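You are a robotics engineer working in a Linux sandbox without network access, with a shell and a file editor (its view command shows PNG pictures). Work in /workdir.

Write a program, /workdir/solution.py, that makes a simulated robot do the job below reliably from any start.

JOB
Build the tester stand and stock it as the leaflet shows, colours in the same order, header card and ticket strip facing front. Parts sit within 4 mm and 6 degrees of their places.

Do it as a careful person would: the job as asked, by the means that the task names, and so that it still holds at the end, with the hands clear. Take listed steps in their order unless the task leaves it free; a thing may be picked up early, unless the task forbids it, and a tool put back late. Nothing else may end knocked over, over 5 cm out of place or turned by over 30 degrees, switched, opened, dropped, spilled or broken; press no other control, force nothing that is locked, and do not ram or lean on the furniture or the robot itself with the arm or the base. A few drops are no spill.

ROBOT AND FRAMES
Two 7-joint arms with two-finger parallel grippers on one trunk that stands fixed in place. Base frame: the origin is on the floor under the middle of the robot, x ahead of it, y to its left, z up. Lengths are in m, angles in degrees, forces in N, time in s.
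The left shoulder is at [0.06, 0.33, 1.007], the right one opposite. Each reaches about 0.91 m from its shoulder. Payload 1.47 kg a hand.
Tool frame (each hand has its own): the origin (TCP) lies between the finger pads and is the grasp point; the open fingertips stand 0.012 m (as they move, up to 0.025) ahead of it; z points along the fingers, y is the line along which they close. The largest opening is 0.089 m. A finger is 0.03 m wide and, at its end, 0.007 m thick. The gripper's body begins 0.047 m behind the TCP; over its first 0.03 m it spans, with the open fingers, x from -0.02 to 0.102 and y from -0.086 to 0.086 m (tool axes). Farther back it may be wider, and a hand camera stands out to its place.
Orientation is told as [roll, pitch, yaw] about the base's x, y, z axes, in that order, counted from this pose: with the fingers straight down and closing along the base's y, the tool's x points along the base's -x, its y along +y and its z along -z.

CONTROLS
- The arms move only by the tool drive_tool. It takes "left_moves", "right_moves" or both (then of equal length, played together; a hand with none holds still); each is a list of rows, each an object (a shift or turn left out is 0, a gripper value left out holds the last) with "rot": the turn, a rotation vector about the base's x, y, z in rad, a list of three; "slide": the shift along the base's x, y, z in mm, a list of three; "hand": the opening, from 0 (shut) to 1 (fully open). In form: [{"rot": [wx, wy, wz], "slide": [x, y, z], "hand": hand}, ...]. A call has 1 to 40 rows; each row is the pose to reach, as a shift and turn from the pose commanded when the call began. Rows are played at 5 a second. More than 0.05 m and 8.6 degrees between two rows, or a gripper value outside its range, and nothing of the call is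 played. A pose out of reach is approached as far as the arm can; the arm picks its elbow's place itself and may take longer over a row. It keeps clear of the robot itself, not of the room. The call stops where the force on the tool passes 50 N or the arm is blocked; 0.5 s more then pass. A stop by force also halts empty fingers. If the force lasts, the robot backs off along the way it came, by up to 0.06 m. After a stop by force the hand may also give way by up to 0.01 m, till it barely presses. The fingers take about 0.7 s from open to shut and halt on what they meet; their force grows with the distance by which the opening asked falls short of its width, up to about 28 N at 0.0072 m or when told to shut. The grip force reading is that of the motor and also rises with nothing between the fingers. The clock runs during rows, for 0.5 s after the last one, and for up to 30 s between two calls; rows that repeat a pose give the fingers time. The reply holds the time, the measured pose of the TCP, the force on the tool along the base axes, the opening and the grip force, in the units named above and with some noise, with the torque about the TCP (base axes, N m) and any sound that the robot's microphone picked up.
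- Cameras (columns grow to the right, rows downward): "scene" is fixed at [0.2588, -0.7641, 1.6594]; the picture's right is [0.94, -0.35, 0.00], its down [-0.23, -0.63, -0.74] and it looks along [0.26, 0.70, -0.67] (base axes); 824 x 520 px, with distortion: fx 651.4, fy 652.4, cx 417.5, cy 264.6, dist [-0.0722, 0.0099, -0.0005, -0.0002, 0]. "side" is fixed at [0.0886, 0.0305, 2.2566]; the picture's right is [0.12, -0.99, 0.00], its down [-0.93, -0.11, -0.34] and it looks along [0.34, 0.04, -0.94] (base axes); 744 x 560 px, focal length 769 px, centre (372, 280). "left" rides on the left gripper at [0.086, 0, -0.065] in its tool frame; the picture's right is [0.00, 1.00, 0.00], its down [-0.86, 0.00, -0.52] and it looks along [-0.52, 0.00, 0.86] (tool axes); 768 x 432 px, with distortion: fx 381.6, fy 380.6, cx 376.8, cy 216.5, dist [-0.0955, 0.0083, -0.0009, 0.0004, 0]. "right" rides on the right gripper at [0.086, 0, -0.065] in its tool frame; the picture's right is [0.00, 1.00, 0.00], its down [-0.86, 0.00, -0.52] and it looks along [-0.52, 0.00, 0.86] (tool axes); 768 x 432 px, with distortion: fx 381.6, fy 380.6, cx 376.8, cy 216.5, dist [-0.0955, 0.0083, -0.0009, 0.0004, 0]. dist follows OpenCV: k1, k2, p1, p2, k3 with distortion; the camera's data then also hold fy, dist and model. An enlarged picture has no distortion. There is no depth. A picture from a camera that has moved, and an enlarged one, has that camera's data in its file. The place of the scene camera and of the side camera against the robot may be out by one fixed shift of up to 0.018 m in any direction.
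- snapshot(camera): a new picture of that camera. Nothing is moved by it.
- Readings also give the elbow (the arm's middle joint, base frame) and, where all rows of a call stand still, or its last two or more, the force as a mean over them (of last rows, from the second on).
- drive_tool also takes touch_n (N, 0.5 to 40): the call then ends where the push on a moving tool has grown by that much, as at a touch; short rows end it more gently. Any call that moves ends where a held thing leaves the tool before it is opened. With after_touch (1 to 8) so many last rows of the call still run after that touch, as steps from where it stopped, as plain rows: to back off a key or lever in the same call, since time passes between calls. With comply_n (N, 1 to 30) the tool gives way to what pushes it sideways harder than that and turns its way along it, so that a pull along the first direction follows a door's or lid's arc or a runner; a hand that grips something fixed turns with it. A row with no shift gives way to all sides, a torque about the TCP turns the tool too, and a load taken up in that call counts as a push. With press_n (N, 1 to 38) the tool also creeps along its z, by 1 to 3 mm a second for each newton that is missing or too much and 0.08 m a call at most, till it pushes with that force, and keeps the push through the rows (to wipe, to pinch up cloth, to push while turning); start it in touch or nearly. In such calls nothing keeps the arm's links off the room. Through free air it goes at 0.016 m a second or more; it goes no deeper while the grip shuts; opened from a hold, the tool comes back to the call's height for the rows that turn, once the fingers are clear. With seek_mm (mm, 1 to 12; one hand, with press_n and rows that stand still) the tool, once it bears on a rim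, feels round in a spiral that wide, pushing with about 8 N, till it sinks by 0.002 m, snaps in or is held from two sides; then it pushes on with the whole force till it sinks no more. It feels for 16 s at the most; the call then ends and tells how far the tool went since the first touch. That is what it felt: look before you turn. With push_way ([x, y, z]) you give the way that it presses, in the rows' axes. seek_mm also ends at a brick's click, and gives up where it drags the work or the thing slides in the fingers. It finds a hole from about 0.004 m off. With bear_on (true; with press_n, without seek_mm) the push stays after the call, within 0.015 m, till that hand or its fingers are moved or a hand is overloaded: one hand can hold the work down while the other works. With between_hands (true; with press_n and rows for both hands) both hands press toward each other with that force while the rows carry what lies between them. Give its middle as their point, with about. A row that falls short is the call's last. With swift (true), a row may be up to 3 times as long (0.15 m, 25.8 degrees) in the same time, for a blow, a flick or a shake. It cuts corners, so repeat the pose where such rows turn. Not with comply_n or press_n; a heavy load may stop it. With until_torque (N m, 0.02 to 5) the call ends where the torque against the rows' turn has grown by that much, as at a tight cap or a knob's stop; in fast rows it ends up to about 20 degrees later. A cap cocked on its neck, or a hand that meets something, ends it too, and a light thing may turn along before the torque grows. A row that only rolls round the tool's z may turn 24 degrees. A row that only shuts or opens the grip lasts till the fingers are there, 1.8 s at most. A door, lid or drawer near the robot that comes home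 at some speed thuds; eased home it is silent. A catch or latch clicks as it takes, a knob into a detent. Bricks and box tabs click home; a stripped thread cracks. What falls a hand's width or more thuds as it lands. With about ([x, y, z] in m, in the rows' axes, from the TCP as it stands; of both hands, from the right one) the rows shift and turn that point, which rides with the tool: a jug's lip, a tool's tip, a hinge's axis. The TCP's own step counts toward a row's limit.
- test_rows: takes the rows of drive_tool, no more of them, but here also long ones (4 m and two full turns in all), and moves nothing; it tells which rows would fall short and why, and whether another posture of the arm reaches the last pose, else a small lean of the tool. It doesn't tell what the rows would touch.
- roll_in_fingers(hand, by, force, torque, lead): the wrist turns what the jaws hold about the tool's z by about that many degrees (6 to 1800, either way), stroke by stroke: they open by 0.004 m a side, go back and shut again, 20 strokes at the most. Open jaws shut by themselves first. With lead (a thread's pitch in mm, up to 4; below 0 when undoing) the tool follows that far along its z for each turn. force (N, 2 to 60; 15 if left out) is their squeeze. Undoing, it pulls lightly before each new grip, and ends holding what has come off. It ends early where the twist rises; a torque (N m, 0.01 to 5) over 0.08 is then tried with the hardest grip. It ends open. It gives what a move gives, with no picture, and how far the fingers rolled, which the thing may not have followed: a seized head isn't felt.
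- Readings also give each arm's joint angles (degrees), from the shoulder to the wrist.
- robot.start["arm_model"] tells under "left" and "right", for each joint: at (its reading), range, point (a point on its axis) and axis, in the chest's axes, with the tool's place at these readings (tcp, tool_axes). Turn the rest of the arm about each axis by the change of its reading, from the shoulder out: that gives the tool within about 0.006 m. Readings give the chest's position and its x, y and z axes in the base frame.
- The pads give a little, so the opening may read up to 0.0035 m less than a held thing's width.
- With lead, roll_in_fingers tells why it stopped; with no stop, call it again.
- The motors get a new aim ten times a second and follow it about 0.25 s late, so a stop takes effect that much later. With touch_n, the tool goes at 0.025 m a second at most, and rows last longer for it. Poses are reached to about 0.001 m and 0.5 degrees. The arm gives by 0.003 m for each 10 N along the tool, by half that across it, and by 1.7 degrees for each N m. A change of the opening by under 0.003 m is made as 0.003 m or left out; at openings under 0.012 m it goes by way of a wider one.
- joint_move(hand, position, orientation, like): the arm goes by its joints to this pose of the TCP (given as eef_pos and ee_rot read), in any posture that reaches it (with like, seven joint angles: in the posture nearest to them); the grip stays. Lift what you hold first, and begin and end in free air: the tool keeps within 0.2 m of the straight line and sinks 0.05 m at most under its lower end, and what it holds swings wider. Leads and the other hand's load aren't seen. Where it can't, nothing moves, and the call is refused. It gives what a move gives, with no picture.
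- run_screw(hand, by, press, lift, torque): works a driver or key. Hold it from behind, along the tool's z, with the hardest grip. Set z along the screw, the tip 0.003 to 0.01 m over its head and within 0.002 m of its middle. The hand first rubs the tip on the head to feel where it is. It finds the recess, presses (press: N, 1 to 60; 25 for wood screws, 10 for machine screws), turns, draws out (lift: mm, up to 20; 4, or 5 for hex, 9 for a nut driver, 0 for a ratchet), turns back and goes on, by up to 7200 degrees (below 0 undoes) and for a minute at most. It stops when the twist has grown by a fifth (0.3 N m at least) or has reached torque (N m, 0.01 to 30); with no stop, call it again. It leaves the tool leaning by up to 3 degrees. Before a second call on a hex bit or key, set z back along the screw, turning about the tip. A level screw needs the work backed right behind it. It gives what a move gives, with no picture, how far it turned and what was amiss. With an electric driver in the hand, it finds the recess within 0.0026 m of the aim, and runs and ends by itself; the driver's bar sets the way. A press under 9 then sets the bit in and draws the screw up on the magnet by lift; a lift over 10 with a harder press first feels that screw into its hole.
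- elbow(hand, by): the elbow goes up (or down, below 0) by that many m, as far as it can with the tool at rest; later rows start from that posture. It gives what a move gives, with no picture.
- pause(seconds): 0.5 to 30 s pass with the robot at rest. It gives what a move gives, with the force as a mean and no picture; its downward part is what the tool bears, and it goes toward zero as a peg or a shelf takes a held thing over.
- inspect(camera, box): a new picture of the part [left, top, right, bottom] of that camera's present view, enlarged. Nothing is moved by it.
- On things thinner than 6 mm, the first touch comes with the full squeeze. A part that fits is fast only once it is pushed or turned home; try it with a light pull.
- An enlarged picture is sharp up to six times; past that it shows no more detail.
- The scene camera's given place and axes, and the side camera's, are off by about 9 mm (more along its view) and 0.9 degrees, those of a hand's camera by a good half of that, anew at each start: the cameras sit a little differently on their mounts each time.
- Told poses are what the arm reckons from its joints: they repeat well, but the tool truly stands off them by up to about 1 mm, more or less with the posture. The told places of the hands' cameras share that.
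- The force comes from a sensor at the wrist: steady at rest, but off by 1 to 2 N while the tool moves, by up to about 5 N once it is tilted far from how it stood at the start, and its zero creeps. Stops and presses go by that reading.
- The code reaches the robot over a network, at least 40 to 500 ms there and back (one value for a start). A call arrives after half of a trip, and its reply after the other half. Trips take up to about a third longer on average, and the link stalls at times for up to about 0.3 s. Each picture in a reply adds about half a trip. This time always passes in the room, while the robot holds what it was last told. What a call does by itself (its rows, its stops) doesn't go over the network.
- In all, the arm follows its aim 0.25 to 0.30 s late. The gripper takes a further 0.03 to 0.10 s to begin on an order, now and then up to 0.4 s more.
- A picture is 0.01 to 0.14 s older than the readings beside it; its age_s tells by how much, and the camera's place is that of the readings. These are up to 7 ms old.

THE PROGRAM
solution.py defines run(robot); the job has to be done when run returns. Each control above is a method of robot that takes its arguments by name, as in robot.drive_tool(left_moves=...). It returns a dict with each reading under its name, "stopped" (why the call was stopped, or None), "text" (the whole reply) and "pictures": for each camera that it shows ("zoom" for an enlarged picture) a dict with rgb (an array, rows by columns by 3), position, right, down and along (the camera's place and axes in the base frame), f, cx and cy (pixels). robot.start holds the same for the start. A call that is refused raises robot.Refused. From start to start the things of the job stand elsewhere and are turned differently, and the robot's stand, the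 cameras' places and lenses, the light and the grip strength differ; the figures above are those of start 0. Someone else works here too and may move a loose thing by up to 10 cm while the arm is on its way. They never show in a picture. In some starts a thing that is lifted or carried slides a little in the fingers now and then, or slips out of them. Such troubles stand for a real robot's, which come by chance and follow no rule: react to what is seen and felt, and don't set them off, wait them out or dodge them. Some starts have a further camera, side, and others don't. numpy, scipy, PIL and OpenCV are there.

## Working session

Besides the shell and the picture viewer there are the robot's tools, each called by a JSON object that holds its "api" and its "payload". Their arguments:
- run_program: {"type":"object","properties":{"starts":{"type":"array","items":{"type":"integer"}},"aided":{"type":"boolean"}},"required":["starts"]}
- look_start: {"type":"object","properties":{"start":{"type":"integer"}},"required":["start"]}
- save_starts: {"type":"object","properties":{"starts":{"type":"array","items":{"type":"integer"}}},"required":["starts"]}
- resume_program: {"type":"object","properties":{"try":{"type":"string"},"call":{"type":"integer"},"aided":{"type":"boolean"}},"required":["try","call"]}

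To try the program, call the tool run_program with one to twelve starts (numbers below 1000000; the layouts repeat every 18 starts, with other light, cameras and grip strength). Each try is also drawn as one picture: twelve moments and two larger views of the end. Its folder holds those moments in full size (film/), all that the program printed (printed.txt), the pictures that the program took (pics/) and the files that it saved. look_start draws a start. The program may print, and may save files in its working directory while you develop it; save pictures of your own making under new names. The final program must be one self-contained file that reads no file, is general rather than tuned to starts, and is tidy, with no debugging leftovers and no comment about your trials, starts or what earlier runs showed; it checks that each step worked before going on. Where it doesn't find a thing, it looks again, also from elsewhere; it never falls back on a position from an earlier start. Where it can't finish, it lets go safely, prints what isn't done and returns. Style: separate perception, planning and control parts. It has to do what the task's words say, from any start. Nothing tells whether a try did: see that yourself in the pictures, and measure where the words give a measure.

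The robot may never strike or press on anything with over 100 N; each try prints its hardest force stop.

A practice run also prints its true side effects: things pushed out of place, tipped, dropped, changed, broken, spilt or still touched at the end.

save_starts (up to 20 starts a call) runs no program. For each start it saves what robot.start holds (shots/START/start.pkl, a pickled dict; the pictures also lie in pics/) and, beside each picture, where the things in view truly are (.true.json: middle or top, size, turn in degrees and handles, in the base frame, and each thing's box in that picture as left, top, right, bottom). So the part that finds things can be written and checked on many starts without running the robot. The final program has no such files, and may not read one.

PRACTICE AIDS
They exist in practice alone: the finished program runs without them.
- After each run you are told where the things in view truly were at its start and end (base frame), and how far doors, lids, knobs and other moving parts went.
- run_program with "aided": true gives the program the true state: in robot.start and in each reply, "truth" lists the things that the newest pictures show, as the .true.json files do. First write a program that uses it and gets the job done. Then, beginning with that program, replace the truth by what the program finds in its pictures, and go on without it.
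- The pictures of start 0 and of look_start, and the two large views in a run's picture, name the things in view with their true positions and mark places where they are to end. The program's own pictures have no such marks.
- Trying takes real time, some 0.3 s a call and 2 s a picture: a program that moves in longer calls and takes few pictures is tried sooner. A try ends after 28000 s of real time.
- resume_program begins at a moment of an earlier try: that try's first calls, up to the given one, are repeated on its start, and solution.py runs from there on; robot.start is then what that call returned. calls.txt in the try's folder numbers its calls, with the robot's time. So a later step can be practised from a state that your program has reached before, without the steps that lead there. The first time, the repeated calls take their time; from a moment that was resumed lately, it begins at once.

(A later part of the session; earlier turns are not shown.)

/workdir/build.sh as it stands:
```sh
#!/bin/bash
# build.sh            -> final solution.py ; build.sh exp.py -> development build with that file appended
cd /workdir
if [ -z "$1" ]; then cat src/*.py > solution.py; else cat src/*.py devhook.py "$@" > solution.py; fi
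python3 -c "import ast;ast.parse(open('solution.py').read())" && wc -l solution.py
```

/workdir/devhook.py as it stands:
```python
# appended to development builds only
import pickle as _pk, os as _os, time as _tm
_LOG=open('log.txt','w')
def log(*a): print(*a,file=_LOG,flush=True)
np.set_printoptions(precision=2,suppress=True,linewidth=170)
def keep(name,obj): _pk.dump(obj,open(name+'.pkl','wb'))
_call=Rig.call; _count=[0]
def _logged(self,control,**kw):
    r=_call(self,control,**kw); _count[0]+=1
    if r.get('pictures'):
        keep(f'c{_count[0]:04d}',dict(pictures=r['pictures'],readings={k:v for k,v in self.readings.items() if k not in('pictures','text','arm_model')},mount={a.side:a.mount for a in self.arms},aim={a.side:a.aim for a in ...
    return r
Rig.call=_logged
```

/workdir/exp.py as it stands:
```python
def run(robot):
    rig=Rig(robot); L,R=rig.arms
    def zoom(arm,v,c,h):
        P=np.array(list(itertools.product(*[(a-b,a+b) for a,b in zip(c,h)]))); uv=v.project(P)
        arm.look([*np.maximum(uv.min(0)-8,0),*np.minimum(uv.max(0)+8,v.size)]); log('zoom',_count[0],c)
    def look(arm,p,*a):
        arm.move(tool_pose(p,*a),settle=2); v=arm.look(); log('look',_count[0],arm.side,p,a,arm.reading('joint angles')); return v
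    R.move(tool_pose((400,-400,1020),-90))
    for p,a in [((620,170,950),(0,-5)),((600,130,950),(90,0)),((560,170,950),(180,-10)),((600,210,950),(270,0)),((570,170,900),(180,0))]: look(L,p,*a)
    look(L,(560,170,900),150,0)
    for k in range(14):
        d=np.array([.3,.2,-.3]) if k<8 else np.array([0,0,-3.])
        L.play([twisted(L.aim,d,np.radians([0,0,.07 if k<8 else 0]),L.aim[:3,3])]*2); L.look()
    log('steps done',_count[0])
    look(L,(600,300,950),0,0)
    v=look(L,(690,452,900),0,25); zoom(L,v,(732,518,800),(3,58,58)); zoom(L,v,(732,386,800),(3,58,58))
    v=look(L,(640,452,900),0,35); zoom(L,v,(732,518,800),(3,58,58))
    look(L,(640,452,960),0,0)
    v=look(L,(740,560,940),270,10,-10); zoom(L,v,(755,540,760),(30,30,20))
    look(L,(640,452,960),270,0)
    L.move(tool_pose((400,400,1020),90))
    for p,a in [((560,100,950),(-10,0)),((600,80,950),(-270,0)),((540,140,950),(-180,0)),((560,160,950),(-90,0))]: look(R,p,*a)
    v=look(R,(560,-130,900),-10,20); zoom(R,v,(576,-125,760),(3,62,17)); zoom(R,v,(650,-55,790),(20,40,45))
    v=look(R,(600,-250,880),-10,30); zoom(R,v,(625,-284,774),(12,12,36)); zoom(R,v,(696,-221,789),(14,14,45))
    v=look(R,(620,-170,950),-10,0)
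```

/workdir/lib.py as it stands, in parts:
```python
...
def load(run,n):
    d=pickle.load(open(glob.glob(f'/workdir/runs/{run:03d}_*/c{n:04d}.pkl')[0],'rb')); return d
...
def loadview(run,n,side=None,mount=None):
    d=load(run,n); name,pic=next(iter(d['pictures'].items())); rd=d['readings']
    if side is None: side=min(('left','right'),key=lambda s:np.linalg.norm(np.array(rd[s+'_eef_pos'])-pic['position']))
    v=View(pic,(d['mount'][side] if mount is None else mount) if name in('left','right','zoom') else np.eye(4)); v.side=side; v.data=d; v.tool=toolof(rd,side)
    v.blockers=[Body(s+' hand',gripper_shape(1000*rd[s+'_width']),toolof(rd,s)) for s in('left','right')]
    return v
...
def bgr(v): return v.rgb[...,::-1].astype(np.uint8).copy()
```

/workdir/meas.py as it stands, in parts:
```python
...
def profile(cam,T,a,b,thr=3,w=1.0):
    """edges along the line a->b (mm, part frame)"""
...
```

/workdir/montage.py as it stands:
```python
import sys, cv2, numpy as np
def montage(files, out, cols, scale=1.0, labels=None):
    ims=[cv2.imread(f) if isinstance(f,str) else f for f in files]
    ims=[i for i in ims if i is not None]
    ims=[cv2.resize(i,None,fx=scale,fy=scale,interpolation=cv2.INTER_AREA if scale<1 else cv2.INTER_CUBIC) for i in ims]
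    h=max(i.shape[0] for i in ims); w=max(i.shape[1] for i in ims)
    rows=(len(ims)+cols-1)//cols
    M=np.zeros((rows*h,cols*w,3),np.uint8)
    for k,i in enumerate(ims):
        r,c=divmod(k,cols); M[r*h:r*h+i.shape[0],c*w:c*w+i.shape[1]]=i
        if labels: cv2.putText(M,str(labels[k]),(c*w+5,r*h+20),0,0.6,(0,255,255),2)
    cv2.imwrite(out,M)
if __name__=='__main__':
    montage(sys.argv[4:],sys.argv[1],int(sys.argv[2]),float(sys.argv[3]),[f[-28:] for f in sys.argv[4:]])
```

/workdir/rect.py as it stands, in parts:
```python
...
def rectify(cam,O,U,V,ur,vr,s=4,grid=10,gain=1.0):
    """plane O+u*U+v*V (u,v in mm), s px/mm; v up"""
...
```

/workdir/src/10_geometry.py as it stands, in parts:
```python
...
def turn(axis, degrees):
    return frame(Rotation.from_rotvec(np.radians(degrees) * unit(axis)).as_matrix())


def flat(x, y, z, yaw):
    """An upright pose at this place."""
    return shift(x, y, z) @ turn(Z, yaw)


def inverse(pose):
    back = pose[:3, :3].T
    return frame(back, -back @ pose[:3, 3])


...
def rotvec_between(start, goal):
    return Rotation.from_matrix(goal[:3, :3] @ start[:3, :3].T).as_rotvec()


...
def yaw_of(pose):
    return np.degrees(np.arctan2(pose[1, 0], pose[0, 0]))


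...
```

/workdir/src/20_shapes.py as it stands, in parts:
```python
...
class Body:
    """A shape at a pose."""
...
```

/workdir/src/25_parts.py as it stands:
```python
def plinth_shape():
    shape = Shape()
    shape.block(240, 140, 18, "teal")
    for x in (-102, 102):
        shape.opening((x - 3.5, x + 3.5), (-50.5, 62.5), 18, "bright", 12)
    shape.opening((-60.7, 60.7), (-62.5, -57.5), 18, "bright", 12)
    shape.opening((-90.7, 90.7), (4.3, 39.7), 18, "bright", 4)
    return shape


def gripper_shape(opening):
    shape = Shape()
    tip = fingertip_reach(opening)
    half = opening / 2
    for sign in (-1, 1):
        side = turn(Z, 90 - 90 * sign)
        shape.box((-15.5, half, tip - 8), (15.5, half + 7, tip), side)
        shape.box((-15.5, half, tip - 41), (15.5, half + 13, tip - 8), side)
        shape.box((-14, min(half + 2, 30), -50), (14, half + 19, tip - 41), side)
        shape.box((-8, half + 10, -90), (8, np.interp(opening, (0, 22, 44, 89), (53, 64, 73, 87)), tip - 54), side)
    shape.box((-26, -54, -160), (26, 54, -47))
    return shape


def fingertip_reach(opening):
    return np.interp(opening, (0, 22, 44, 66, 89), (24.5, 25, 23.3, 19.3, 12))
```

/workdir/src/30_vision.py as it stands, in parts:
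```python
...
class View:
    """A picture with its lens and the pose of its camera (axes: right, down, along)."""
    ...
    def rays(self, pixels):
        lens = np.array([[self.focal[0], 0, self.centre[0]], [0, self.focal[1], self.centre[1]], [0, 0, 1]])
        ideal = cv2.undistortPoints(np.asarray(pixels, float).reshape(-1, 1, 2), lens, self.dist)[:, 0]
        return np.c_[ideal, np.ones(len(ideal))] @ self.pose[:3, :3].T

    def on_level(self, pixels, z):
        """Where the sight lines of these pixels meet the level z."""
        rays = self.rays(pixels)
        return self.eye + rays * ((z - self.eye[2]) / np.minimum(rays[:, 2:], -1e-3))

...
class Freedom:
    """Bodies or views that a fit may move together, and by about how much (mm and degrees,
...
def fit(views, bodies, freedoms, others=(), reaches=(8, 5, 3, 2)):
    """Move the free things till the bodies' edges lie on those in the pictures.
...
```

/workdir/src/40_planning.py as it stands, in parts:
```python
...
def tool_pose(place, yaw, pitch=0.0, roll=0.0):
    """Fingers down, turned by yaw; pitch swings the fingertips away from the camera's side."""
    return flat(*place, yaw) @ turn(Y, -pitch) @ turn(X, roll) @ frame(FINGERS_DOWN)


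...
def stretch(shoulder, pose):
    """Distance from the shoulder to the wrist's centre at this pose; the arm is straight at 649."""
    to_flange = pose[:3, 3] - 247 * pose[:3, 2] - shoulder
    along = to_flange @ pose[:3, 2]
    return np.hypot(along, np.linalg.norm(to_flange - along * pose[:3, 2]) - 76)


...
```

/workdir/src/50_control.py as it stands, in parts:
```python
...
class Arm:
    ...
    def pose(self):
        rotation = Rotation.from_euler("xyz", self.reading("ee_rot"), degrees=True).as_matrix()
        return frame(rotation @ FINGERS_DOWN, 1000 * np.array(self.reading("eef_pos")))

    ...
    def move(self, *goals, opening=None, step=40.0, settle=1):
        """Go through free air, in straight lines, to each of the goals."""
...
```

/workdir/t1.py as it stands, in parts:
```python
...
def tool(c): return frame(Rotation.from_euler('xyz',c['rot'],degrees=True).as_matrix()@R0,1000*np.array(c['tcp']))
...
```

{"api": "run_program", "payload": {"starts": [13], "aided": true}}

```text
start 13: the program crashed; ended at 67 s after 55 calls; force stops 0; side effects: none; picture: runs/006_start13/film.png
truly, at the start (base frame, m): stand plinth middle [0.608, 0.168, 0.749], turned -93.0 degrees; stand side middle [0.732, 0.518, 0.8], turned -90.0 degrees; stand side middle [0.732, 0.386, 0.8], turned -90.0 degrees; riser block middle [0.425, 0.46, 0.756], turned -104.0 degrees; small-hole shelf middle [0.606, 0.452, 0.763], turned -90.0 degrees; large-hole shelf middle [0.678, 0.452, 0.763], turned -90.0 degrees; header card middle [0.769, 0.452, 0.784], turned -90.0 degrees; ticket strip middle [0.576, -0.125, 0.76], turned -90.0 degrees; red tester bottle middle [0.696, -0.173, 0.789], turned -90.0 degrees; red lip balm middle [0.634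, -0.077, 0.78], turned -90.0 degrees; yellow tester bottle middle [0.696, -0.029, 0.789], turned -90.0 degrees; yellow lip balm middle [0.708, -0.287, 0.774], turned 167.0 degrees; green tester bottle middle [0.696, -0.221, 0.789], turned -90.0 degrees; green lip balm middle [0.634, -0.029, 0.78], turned -90.0 degrees; blue tester bottle middle [0.696, -0.077, 0.789], turned -90.0 degrees; blue lip balm middle [0.625, -0.284, 0.774], turned -132.0 degrees
truly, at the end (base frame, m): stand plinth middle [0.608, 0.168, 0.749], turned -93.0 degrees; stand side middle [0.732, 0.518, 0.8], turned -90.0 degrees; stand side middle [0.732, 0.386, 0.8], turned -90.0 degrees; riser block middle [0.425, 0.46, 0.756], turned -104.0 degrees; small-hole shelf middle [0.606, 0.452, 0.763], turned -90.0 degrees; large-hole shelf middle [0.678, 0.452, 0.763], turned -90.0 degrees; header card middle [0.769, 0.452, 0.784], turned -90.0 degrees; ticket strip middle [0.576, -0.125, 0.76], turned -90.0 degrees; red tester bottle middle [0.696, -0.173, 0.789], turned -90.0 degrees; red lip balm middle [0.634, -0.077, 0.78], turned -90.0 degrees; yellow tester bottle middle [0.696, -0.029, 0.789], turned -90.0 degrees; yellow lip balm middle [0.708, -0.287, 0.774], turned 167.0 degrees; green tester bottle middle [0.696, -0.221, 0.789], turned -90.0 degrees; green lip balm middle [0.634, -0.029, 0.78], turned -90.0 degrees; blue tester bottle middle [0.696, -0.077, 0.789], turned -90.0 degrees; blue lip balm middle [0.625, -0.284, 0.774], turned -132.0 degrees
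Traceback (most recent call last):
  File "solution.py", line 594, in run
    v=look(L,(740,560,940),270,10,-10); zoom(L,v,(755,540,760),(30,30,20))
  File "solution.py", line 582, in look
    arm.move(tool_pose(p,*a),settle=2); v=arm.look(); log('look',_count[0],arm.side,p,a,arm.reading('joint angles')); return v
    ~~~~~~~~^^^^^^^^^^^^^^^^^^^^^^^^^^
  File "solution.py", line 530, in move
    raise Trouble(f"the {self.side} arm was stopped: {stopped}")
<run_path>.Trouble: the left arm was stopped: fell short
```

```bash
cd /workdir; cat runs/006*/log.txt
```

```text
look 3 left (620, 170, 950) (0, -5) [29.2, 27.6, -18.0, 83.1, 9.6, 75.5, -170.0]
look 5 left (600, 130, 950) (90, 0) [45.7, 24.1, -31.1, 91.7, 13.2, 68.1, -78.1]
look 7 left (560, 170, 950) (180, -10) [67.8, 7.8, -50.6, 116.5, 3.9, 49.2, 15.6]
look 9 left (600, 210, 950) (270, 0) [61.7, 28.3, -60.0, 97.7, 26.2, 69.3, 85.1]
look 11 left (570, 170, 900) (180, 0) [55.2, 21.1, -42.2, 107.2, 16.5, 58.3, 6.2]
look 13 left (560, 170, 900) (150, 0) [51.6, 17.6, -37.0, 110.0, 12.6, 56.6, -21.0]
steps done 41
look 43 left (600, 300, 950) (0, 0) [-3.1, 14.4, 7.1, 101.7, -2.0, 64.1, -175.2]
look 47 left (690, 452, 900) (0, 25) [22.7, 28.2, -38.2, 105.9, 41.2, 31.9, 139.9]
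zoom 48 (732, 518, 800)
zoom 49 (732, 386, 800)
look 51 left (640, 452, 900) (0, 35) [19.7, 15.8, -29.8, 123.4, 58.1, 13.8, 119.7]
zoom 52 (732, 518, 800)
look 54 left (640, 452, 960) (0, 0) [21.6, 30.9, -44.3, 85.3, 21.8, 72.8, 155.1]
```

```bash
cd /workdir; python3 - <<'E'
s=open('src/25_parts.py').read()
s=s.replace('(x - 3.5, x + 3.5), (-50.5, 62.5)','(x - 3.6, x + 3.6), (-50.6, 62.6)').replace('(-60.7, 60.7), (-62.5, -57.5)','(-60.8, 60.8), (-62.7, -57.3)').replace('(-90.7, 90.7), (4.3, 39.7)','(-90.8, 90.8), (4.2, 39.8)')
open('src/25_parts.py','w').write(s)
E
cat > t2.py <<'E'
from lib import *
ns=[3,5,7,9,11,13]
views=[loadview(6,n) for n in ns]
pl=Body('plinth',plinth_shape(),flat(608,168,740,-93))
F=[Freedom([pl],(10,10,10),(0,0,3)),Freedom(views,6,1)]
print(fit(views,[pl],F,reaches=(24,16,10,6,4,3,2)))
J=[Freedom([v],.4,.08) for v in views]
mount=inverse(views[0].told)@views[0].pose
print(fit(views,[pl],F+J,reaches=(3,2,2)))
print(pl.pose[:3,3],yaw_of(pl.pose),F[1].moved*[6,6,6,1,1,1])
for j in J: print('   ',j.moved*[.4,.4,.4,.08,.08,.08])
pickle.dump(mount,open('mount13L.pkl','wb'))
v0=None
for n in range(13,42,2):
    v=loadview(6,n,mount=mount)
    p=Body('plinth',plinth_shape(),pl.pose.copy())
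    fit([v],[p],[Freedom([p],(3,3,3),(0,0,1))],reaches=(3,2,2))
    aim=v.data['aim']['left']
    if v0 is None: v0=v; off=inverse(v.told)@v.tool
    camtool=v.told@off
    print(n,'tool-aim',v.tool[:3,3]-aim[:3,3],np.degrees(rotvec_between(aim,v.tool)),' cam-aim',camtool[:3,3]-aim[:3,3],np.degrees(rotvec_between(aim,camtool)),' plinth',p.pose[:3,3]-pl.pose[:3,3],round(yaw_of(p.pose)-yaw_of(pl.pose),2))
E
python3 t2.py
```

```text
{'plinth': (0.9427472278796107, 4419)}
{'plinth': (0.9586160108548168, 4422)}
[607.27 169.12 740.28] -93.19865220181892 [ 2.18 -2.73  3.71 -0.42  0.07  0.26]
    [-0.08  0.01  0.07  0.   -0.02 -0.01]
    [-0.12  0.    0.05 -0.   -0.01  0.02]
    [ 0.24 -0.01 -0.3   0.01  0.04  0.02]
    [ 0.02 -0.18 -0.08 -0.02 -0.   -0.01]
    [-0.11  0.18  0.04 -0.01 -0.   -0.02]
    [ 0.07 -0.03  0.23  0.01 -0.    0.01]
13 tool-aim [-0.2  0.1  0.5] [-0.04  0.14  0.1 ]  cam-aim [-0.2  0.1  0.5] [-0.04  0.14  0.1 ]  plinth [ 0.02  0.22 -0.86] -0.02
15 tool-aim [-0.5 -0.2 -0.2] [-0.04  0.14  0.03]  cam-aim [-0.62 -0.11 -0.28] [-0.02  0.14  0.05]  plinth [-0.18  0.24 -0.95] -0.01
17 tool-aim [0.2 0.  0.3] [-0.04  0.14 -0.04]  cam-aim [0.49 0.09 0.11] [-0.03  0.13 -0.03]  plinth [ 0.31  0.16 -0.91] -0.02
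19 tool-aim [-0.1 -0.2  0.6] [-0.04  0.14 -0.11]  cam-aim [ 0.1  -0.21  0.4 ] [-0.03  0.13 -0.1 ]  plinth [ 0.23  0.07 -0.96] -0.02
21 tool-aim [-0.6 -0.6 -0.5] [-0.04  0.14 -0.18]  cam-aim [-0.5 -0.4 -0.6] [-0.03  0.13 -0.17]  plinth [-0.02  0.05 -1.18] -0.03
23 tool-aim [ 0.2 -0.2  0.2] [-0.04  0.14 -0.25]  cam-aim [0.28 0.1  0.02] [-0.02  0.14 -0.24]  plinth [ 0.09  0.28 -0.91] -0.02
25 tool-aim [-0.1 -0.4  0.6] [-0.04  0.14  0.18]  cam-aim [ 0.03 -0.08  0.28] [-0.03  0.12  0.2 ]  plinth [ 0.22  0.24 -0.95] -0.03
27 tool-aim [ 0.  -0.5  0.6] [-0.04  0.14  0.11]  cam-aim [ 0.14 -0.26  0.28] [-0.03  0.12  0.11]  plinth [ 0.26  0.21 -0.94] -0.03
29 tool-aim [-0.4 -0.6  0.8] [-0.04  0.14  0.04]  cam-aim [-0.16 -0.36  0.59] [-0.03  0.12  0.05]  plinth [ 0.25  0.24 -0.9 ] -0.03
31 tool-aim [-0.1 -0.8 -0. ] [-0.04  0.14  0.04]  cam-aim [ 0.03 -0.56 -0.3 ] [-0.04  0.13  0.04]  plinth [ 0.04  0.21 -1.13] -0.04
33 tool-aim [-0.1 -0.8  0.1] [-0.04  0.14  0.04]  cam-aim [-0.08 -0.55 -0.19] [-0.03  0.15  0.04]  plinth [-0.05  0.16 -1.02] -0.04
35 tool-aim [ 0.  -0.9  0.1] [-0.04  0.14  0.04]  cam-aim [ 0.02 -0.66 -0.1 ] [-0.05  0.14  0.04]  plinth [ 0.11  0.05 -0.95] -0.04
37 tool-aim [-0.4  0.2 -0.1] [-0.04  0.14  0.04]  cam-aim [-0.59  0.33 -0.39] [-0.03  0.14  0.05]  plinth [-0.2   0.29 -1.06] -0.02
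39 tool-aim [-0.4  0.1 -0.2] [-0.04  0.14  0.04]  cam-aim [-0.29  0.15 -0.28] [-0.02  0.14  0.04]  plinth [ 0.    0.18 -1.07] -0.04
41 tool-aim [-0.2  0.  -0.2] [-0.04  0.14  0.04]  cam-aim [-0.38  0.04 -0.29] [-0.04  0.15  0.04]  plinth [-0.1   0.01 -1.13] -0.05
```

```bash
cd /workdir; python3 - <<'E'
s=open('exp.py').read()
a=s.index("    for p,a in [((620"); b=s.index("    look(L,(640,452,960),0,0)")
s=s[:a]+"    look(L,(600,400,960),0,0)\n"+s[b:]
s=s.replace("v=look(L,(740,560,940),270,10,-10); zoom(L,v,(755,540,760),(30,30,20))","v=look(L,(725,440,930),300,5,10); zoom(L,v,(755,515,755),(25,25,15))\n    v=look(L,(690,560,900),300,5,15); zoom(L,v,(765,540,760),(20,30,20))")
s=s.replace("    look(L,(640,452,960),270,0)\n","").replace("look(L,(640,452,960),0,0)","pass")
s=s.replace("        arm.move(tool_pose(p,*a),settle=2); v","        try: arm.move(tool_pose(p,*a),settle=2)\n        except Trouble as e: log(e,stretch(arm.shoulder,tool_pose(p,*a)),rig.readings['text'][-300:])\n        v")
s=s.replace("[((560,100,950),(-10,0)),((600,80,950),(-270,0)),((540,140,950),(-180,0)),((560,160,950),(-90,0))]","[((560,100,950),(0,0)),((560,100,930),(-270,0,15)),((500,140,930),(-180,-15)),((560,140,930),(-90,-15)),((580,140,900),(0,20))]")
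open('exp.py','w').write(s)
E
./build.sh exp.py
cat > t3.py <<'E'
from lib import *
views=[loadview(6,n) for n in [3,5,7,9,11,13]]
pl=Body('plinth',plinth_shape(),flat(608,168,740,-93))
F=[Freedom([pl],(10,10,.01),(0,0,3)),Freedom(views,6,1)]
fit(views,[pl],F,reaches=(24,16,10,6,4,3,2)); mount=inverse(views[0].told)@views[0].pose
pickle.dump(mount,open('mount13L.pkl','wb'))
def vrect(v,T,ur,vr,s=5,grid=10,gain=1.4):
    import rect
    cam=dict(position=v.eye/1000,right=v.pose[:3,0],down=v.pose[:3,1],along=v.pose[:3,2],f=v.focal[0],fy=v.focal[1],cx=v.centre[0]+.5,cy=v.centre[1]+.5,dist=v.dist,rgb=v.rgb.astype(np.uint8))
    return rect.rectify(cam,T[:3,3]/1000,T[:3,0],T[:3,1],ur,vr,s,grid,gain),cam
if __name__=='__main__':
  import meas
  ims=[]
  for n,y in((48,518),(49,386),(52,518)):
    v=loadview(6,n,mount=mount); T=flat(729,y,744,-90)@turn(X,90)
    im,cam=vrect(v,T,(-62,62),(-4,118),s=4.6); ims.append(im); Tm=T.copy(); Tm[:3,3]/=1000
    for z in (20,42,55,78,102): print(n,'z',z,[a for a in meas.profile(cam,Tm,(-62,z,0),(62,z,0),25,1.5)])
    for u in (-48,-31,0,16,43,49): print(n,'u',u,meas.profile(cam,Tm,(u,-3,0),(u,118,0),25,.7))
  montage(ims,'view/m1.png',3)
E
python3 t3.py
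```

```text
594 solution.py
48 z 20 [(-56.56, 93), (55.96, 4)]
48 z 42 [(-24.28, -118), (-8.2, 82), (56.26, -139)]
48 z 55 [(-36.64, -29), (-34.64, -43), (-26.16, -26), (-22.66, -25), (-21.64, -41), (-8.18, 182), (56.22, -119)]
48 z 78 [(-25.6, -284), (7.88, 206), (23.86, -130), (25.4, 115), (27.5, -66), (31.22, 181), (34.92, -221), (39.42, 249), (39.94, -77), (55.78, -36), (56.28, 59), (59.08, -226)]
48 z 102 [(-24.06, -28), (-23.46, -28), (39.96, -90), (46.36, -63), (47.1, 160), (51.4, -100), (56.22, 83)]
48 u -48 [(-0.6, -50), (37.26, 109), (37.96, -37), (42.82, 85)]
48 u -31 [(10.06, -25), (10.88, 22), (49.4, 98), (49.98, -26), (54.54, -230), (58.84, 103), (116.8, -83)]
48 u 0 [(-0.12, 21), (71.58, 95), (72.18, -41), (75.86, -203), (100.06, 67), (101.6, 211), (116.82, -54)]
48 u 16 [(83.66, 90), (84.14, -31), (87.44, -260), (88.78, 221), (89.76, -250), (100.08, 85), (101.6, 223), (116.8, -46)]
48 u 43 [(111.84, 99), (112.32, -26), (114.44, -30), (116.84, -65)]
48 u 49 [(91.72, 75), (92.22, -94), (93.22, -37), (95.24, -112), (100.16, 113), (101.68, 217), (116.84, -55)]
49 z 20 [(-56.2, -49), (-55.76, 46), (55.62, -127)]
49 z 42 [(-56.36, 157), (-40.02, 87), (-24.24, 26), (-8.04, 106), (55.52, 205)]
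49 z 55 [(-39.86, 54), (-26.58, -84), (-10.4, 115), (-8.02, 104), (55.48, 149)]
49 z 78 [(-60.14, -292), (-56.7, 284), (-53.3, -294), (-50.8, 233), (-47.34, -240), (-43.34, 272), (-39.92, -280), (-37.48, 185), (-34.12, -184), (-31.18, 243), (-27.78, -269), (-25.38, 209), (-21.96, -202), (4.88, 80), (7.74, 89), (23.6, -143), (24.58, 473), (35.58, -472), (39.62, 82), (55.4, 346)]
49 z 102 [(-33.88, 38), (-21.66, 142), (-16.88, -117), (-16.38, 117), (-12.6, -59), (-11.98, -51), (-10.64, -24), (-10.14, 56), (-9.64, -41), (-9.16, 55), (0.96, -31), (1.86, 46), (3.64, 43), (6.16, -55), (7.48, 25), (8.1, -39), (8.54, 53), (8.92, -25), (9.94, 59), (12.04, -120), (12.54, 28), (13.02, -51), (13.72, -31), (14.62, 104), (15.1, -60), (15.72, 99), (17.84, -115), (18.42, 17), (18.88, -34), (20.78, 65), (21.16, -47), (21.72, 71), (22.84, 43), (23.28, 56), (25.64, -53), (26.24, 41), (31.88, -26), (32.3, 10), (32.8, 33), (35.5, -274), (39.48, 52), (45.88, 211), (46.5, -368), (50.98, 120), (55.3, 83), (56.88, -27), (58.12, 39), (59.26, -45), (61.72, -60)]
49 u -48 [(-0.2, -29), (37.72, 139), (38.44, -48), (43.28, -193), (73.82, 217), (85.12, -212), (100.16, 97), (101.72, 189), (116.94, -102)]
49 u -31 [(4.38, 53), (49.7, 112), (50.32, -35), (54.28, 26), (54.82, -317), (58.52, 90), (66.42, 36), (66.92, -32), (74.14, 137), (75.3, -97), (79.42, 109), (80.52, -111), (83.66, 52), (85.3, -282), (100.2, 95), (101.76, 95), (115.0, -80), (116.92, -71)]
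49 u 0 [(-0.16, -25), (0.36, 18), (71.92, 120), (72.5, -34), (75.56, 22), (76.12, -309), (100.28, 110), (101.78, 80), (102.6, -32), (103.16, 152), (103.66, -86), (104.18, 180), (104.9, -99), (105.56, 58), (106.16, -82), (107.4, -76), (107.96, 20), (108.48, -77), (108.92, 111), (109.36, -111), (110.7, -39), (111.42, -91), (111.9, 100), (114.22, -112), (114.68, 121), (116.4, -105), (116.9, 169), (117.72, -32)]
49 u 16 [(83.96, 107), (87.16, 21), (87.64, -273), (100.3, 109), (101.88, 184), (102.94, 43), (103.78, -219), (104.34, 137), (104.82, -68), (105.32, 33), (108.64, -51), (109.14, 83), (109.66, -83), (110.12, 68), (110.62, -114), (111.56, -30), (112.08, 57), (113.52, 94), (114.06, -67), (114.58, 58), (115.6, -30), (116.12, 66), (116.74, 97)]
49 u 43 [(4.74, 44), (112.04, 130), (113.2, 108)]
49 u 49 [(91.96, 107), (92.5, -108), (93.48, -70), (113.68, 90), (114.64, -57), (116.08, 33), (116.88, 57), (117.68, -81)]
52 z 20 [(-56.14, 85), (55.62, -17), (56.04, 29)]
52 z 42 [(-42.94, -46), (-42.2, -55), (-41.0, -33), (-40.08, 97), (-24.08, -122), (-22.04, 22), (-21.54, -18), (-8.04, 153), (55.98, -124)]
52 z 55 [(-31.2, -333), (-8.02, 193), (55.9, -112)]
52 z 78 [(-30.78, -317), (7.96, 169), (23.94, -92), (25.1, -106), (26.78, 75), (27.38, 74), (28.62, -80), (29.34, 118), (33.22, -198), (38.4, 38), (40.0, 74), (56.16, -134)]
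52 z 102 [(39.96, -121), (46.92, 126), (51.44, -127), (56.12, 104)]
52 u -48 [(-2.68, -420), (-1.94, 45), (-0.3, -40), (37.5, 118), (38.08, -25), (41.1, 135), (82.16, -26), (92.66, -111), (95.0, 27)]
52 u -31 [(-2.54, -470), (6.8, 63), (10.96, 13), (49.52, 108), (52.76, -135), (91.48, 26), (92.7, -84)]
52 u 0 [(-2.56, -479), (-1.7, 56), (-0.12, -68), (71.64, 93), (74.24, -216), (92.36, 82), (93.48, 47)]
52 u 16 [(-2.54, -328), (-1.74, 25), (-1.12, -32), (-0.44, -27), (0.14, 13), (83.66, 121), (85.38, 19), (85.98, -277), (92.38, 94), (93.48, 48)]
52 u 43 [(-2.36, -468), (-0.08, -31), (111.78, 132), (113.2, 29)]
52 u 49 [(-2.38, -440), (-0.12, -63), (91.68, 79), (92.2, -68), (92.86, -44), (93.76, 36)]
```

View /workdir/view/m1.png

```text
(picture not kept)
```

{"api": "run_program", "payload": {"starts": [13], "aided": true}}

```text
start 13: the program ran to its end; ended at 59 s after 33 calls; force stops 0; side effects: none; picture: runs/007_start13/film.png
truly, at the start (base frame, m): stand plinth middle [0.608, 0.168, 0.749], turned -93.0 degrees; stand side middle [0.732, 0.518, 0.8], turned -90.0 degrees; stand side middle [0.732, 0.386, 0.8], turned -90.0 degrees; riser block middle [0.425, 0.46, 0.756], turned -104.0 degrees; small-hole shelf middle [0.606, 0.452, 0.763], turned -90.0 degrees; large-hole shelf middle [0.678, 0.452, 0.763], turned -90.0 degrees; header card middle [0.769, 0.452, 0.784], turned -90.0 degrees; ticket strip middle [0.576, -0.125, 0.76], turned -90.0 degrees; red tester bottle middle [0.696, -0.173, 0.789], turned -90.0 degrees; red lip balm middle [0.634, -0.077, 0.78], turned -90.0 degrees; yellow tester bottle middle [0.696, -0.029, 0.789], turned -90.0 degrees; yellow lip balm middle [0.708, -0.287, 0.774], turned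 167.0 degrees; green tester bottle middle [0.696, -0.221, 0.789], turned -90.0 degrees; green lip balm middle [0.634, -0.029, 0.78], turned -90.0 degrees; blue tester bottle middle [0.696, -0.077, 0.789], turned -90.0 degrees; blue lip balm middle [0.625, -0.284, 0.774], turned -132.0 degrees
truly, at the end (base frame, m): stand plinth middle [0.608, 0.168, 0.749], turned -93.0 degrees; stand side middle [0.732, 0.518, 0.8], turned -90.0 degrees; stand side middle [0.732, 0.386, 0.8], turned -90.0 degrees; riser block middle [0.425, 0.46, 0.756], turned -104.0 degrees; small-hole shelf middle [0.606, 0.452, 0.763], turned -90.0 degrees; large-hole shelf middle [0.678, 0.452, 0.763], turned -90.0 degrees; header card middle [0.769, 0.452, 0.784], turned -90.0 degrees; ticket strip middle [0.576, -0.125, 0.76], turned -90.0 degrees; red tester bottle middle [0.696, -0.173, 0.789], turned -90.0 degrees; red lip balm middle [0.634, -0.077, 0.78], turned -90.0 degrees; yellow tester bottle middle [0.696, -0.029, 0.789], turned -90.0 degrees; yellow lip balm middle [0.708, -0.287, 0.774], turned 167.0 degrees; green tester bottle middle [0.696, -0.221, 0.789], turned -90.0 degrees; green lip balm middle [0.634, -0.029, 0.78], turned -90.0 degrees; blue tester bottle middle [0.696, -0.077, 0.789], turned -90.0 degrees; blue lip balm middle [0.625, -0.284, 0.774], turned -132.0 degrees
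```

```bash
cd /workdir; cat runs/007*/log.txt
```

```text
look 3 left (600, 400, 960) (0, 0) [113.3, -66.8, -79.9, 94.5, -65.9, 97.6, -148.4]
look 6 left (725, 440, 930) (300, 5, 10) [133.2, -48.5, -121.6, 76.7, -44.1, 66.1, 132.9]
zoom 7 (755, 515, 755)
look 9 left (690, 560, 900) (300, 5, 15) [117.3, -47.8, -121.2, 87.1, -47.7, 54.2, 126.0]
zoom 10 (765, 540, 760)
look 14 right (560, 100, 950) (0, 0) [57.6, 44.6, -30.7, 60.2, 21.4, 80.4, -149.0]
the right arm was stopped: fell short 658.9593036526181 0839]
right hand out of reach, approached as far as the arm can: row 9 (row 9: the arm is stretched; short by 0.001 m and 7.0 degrees)
right joints allow a turn about the tool's z of: [90.0, -260.0]
chest position: [0.0002, -0.0, 1.007]
chest axes: [[1.0, 0.0, 0.0], [0.0, 1.0, 0.0], [0.0, 0.0, 1.0]]
look 17 right (560, 100, 930) (-270, 0, 15) [44.3, 67.2, -41.0, 20.0, 44.1, 107.5, 77.8]
look 19 right (500, 140, 930) (-180, -15) [90.6, 40.2, -54.3, 87.9, 24.9, 56.6, 34.6]
look 21 right (560, 140, 930) (-90, -15) [55.7, 40.1, -24.3, 72.2, 30.9, 63.9, -64.5]
look 23 right (580, 140, 900) (0, 20) [61.2, 41.2, -22.0, 77.3, 0.0, 49.8, -134.0]
look 25 right (560, -130, 900) (-10, 20) [57.1, 9.3, -33.2, 125.2, -12.2, 31.2, -135.8]
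zoom 26 (576, -125, 760)
zoom 27 (650, -55, 790)
look 29 right (600, -250, 880) (-10, 30) [50.5, 11.2, -41.9, 134.3, -17.1, 9.7, -143.1]
zoom 30 (625, -284, 774)
zoom 31 (696, -221, 789)
look 33 right (620, -170, 950) (-10, 0) [36.8, 24.6, -25.9, 89.7, 11.2, 68.6, -161.3]
```

```bash
cd /workdir; python3 - <<'E'
from lib import *
montage([(255*(bgr(loadview(7,n))/255)**.7).astype(np.uint8) for n in (7,10,26,27,30,31)],'view/m1.png',2,0.9)
E
```

```text
(no output)
```

View /workdir/view/m1.png

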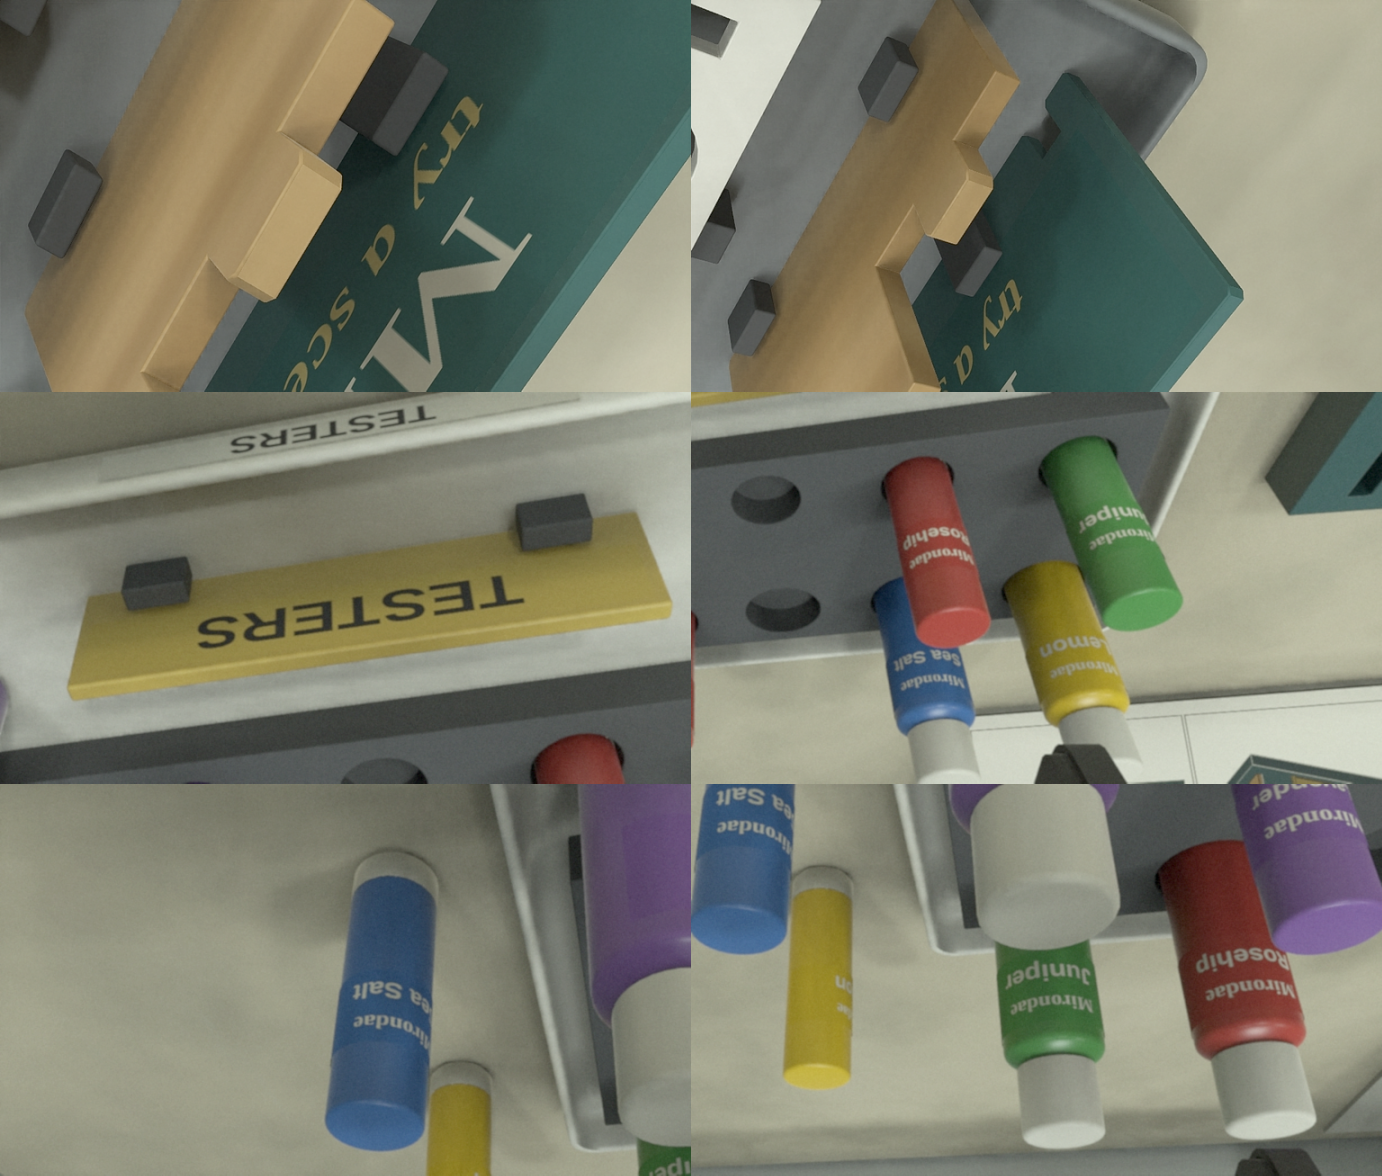

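```bash
cd /workdir; cat > t4.py <<'E'
from t3 import *
mL=pickle.load(open('mount13L.pkl','rb'))
views=[loadview(7,n) for n in [14,17,19,21,23]]
pl=Body('plinth',plinth_shape(),flat(608,168,740,-93))
F=[Freedom([pl],(10,10,10),(0,0,3)),Freedom(views,6,1)]
print(fit(views,[pl],F,reaches=(24,16,10,6,4,3,2))); mR=inverse(views[0].told)@views[0].pose
print(pl.pose[:3,3],yaw_of(pl.pose),F[1].moved*[6,6,6,1,1,1])
pickle.dump(mR,open('mount13R.pkl','wb'))
ims=[]
v=loadview(7,10,mount=mL); ims.append(vrect(v,flat(767.5,452,744,-90)@turn(X,90),(-125,-55),(-5,85),s=6)[0])
v=loadview(7,30,mount=mR); c=np.array([625,-284,740.]); d=c-v.eye; ims.append(vrect(v,flat(*c,np.degrees(np.arctan2(d[1],d[0]))-90)@turn(X,90),(-20,20),(-10,80),s=6)[0])
v=loadview(7,31,mount=mR); c=np.array([696,-173,746.]); d=c-v.eye; ims.append(vrect(v,flat(*c,np.degrees(np.arctan2(d[1],d[0]))-90)@turn(X,90),(-20,20),(5,95),s=6)[0])
v=loadview(7,33,mount=mR); ims.append(vrect(v,flat(576,-125,757,-90),(-150,150),(-50,170),s=2.4,grid=20)[0])
a=np.hstack([cv2.copyMakeBorder(i,0,540-i.shape[0],0,4,0) for i in ims])
v=loadview(7,3,mount=mL); b=vrect(v,flat(606,452,757,-90),(-160,160),(-110,110),s=2.4,grid=20)[0]
v=loadview(7,26,mount=mR); c=vrect(v,flat(574,-125,744,-90)@turn(X,90),(-70,70),(-10,45),s=5)[0]
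b=np.hstack([b,cv2.copyMakeBorder(c,0,b.shape[0]-c.shape[0],0,a.shape[1]-b.shape[1]-c.shape[1],0)])
cv2.imwrite('view/m1.png',np.vstack([a,b]))
# room, from start 0's fixed cameras
d=pickle.load(open('shots/0/start.pkl','rb')); sd=View(d['pictures']['side']); sc=View(d['pictures']['scene'])
print('table',sd.on_level([(103,96),(655,140),(664,522),(4,451)],740))
def tri(p,q):
    r1=sd.rays([p])[0]; r2=sc.rays([q])[0]; t=np.linalg.lstsq(np.c_[r1,-r2],sc.eye-sd.eye,rcond=None)[0]; return sd.eye+t[0]*r1, sc.eye+t[1]*r2
print('leaflet',tri((258,66),(520,87)),tri((475,82),(634,189)),tri((458,211),(543,311)))
E
python3 t4.py
```

```text
{'plinth': (0.9215363511659808, 3645)}
[608.64 167.89 739.89] -93.2961200964006 [-1.88 -1.87 -2.67 -0.12 -0.67  0.1 ]
table [[1004.96  757.18  740.  ]
 [1035.86 -499.08  740.  ]
 [ 213.84 -509.03  740.  ]
 [ 198.14  760.97  740.  ]]
leaflet (array([ 924.61,  342.35, 1034.83]), array([ 905.99,  346.51, 1023.15])) (array([ 930.87,  -63.86, 1043.13]), array([ 911.03,  -58.22, 1028.92])) (array([779.63, -69.49, 804.34]), array([766.01, -67.74, 797.74]))
```

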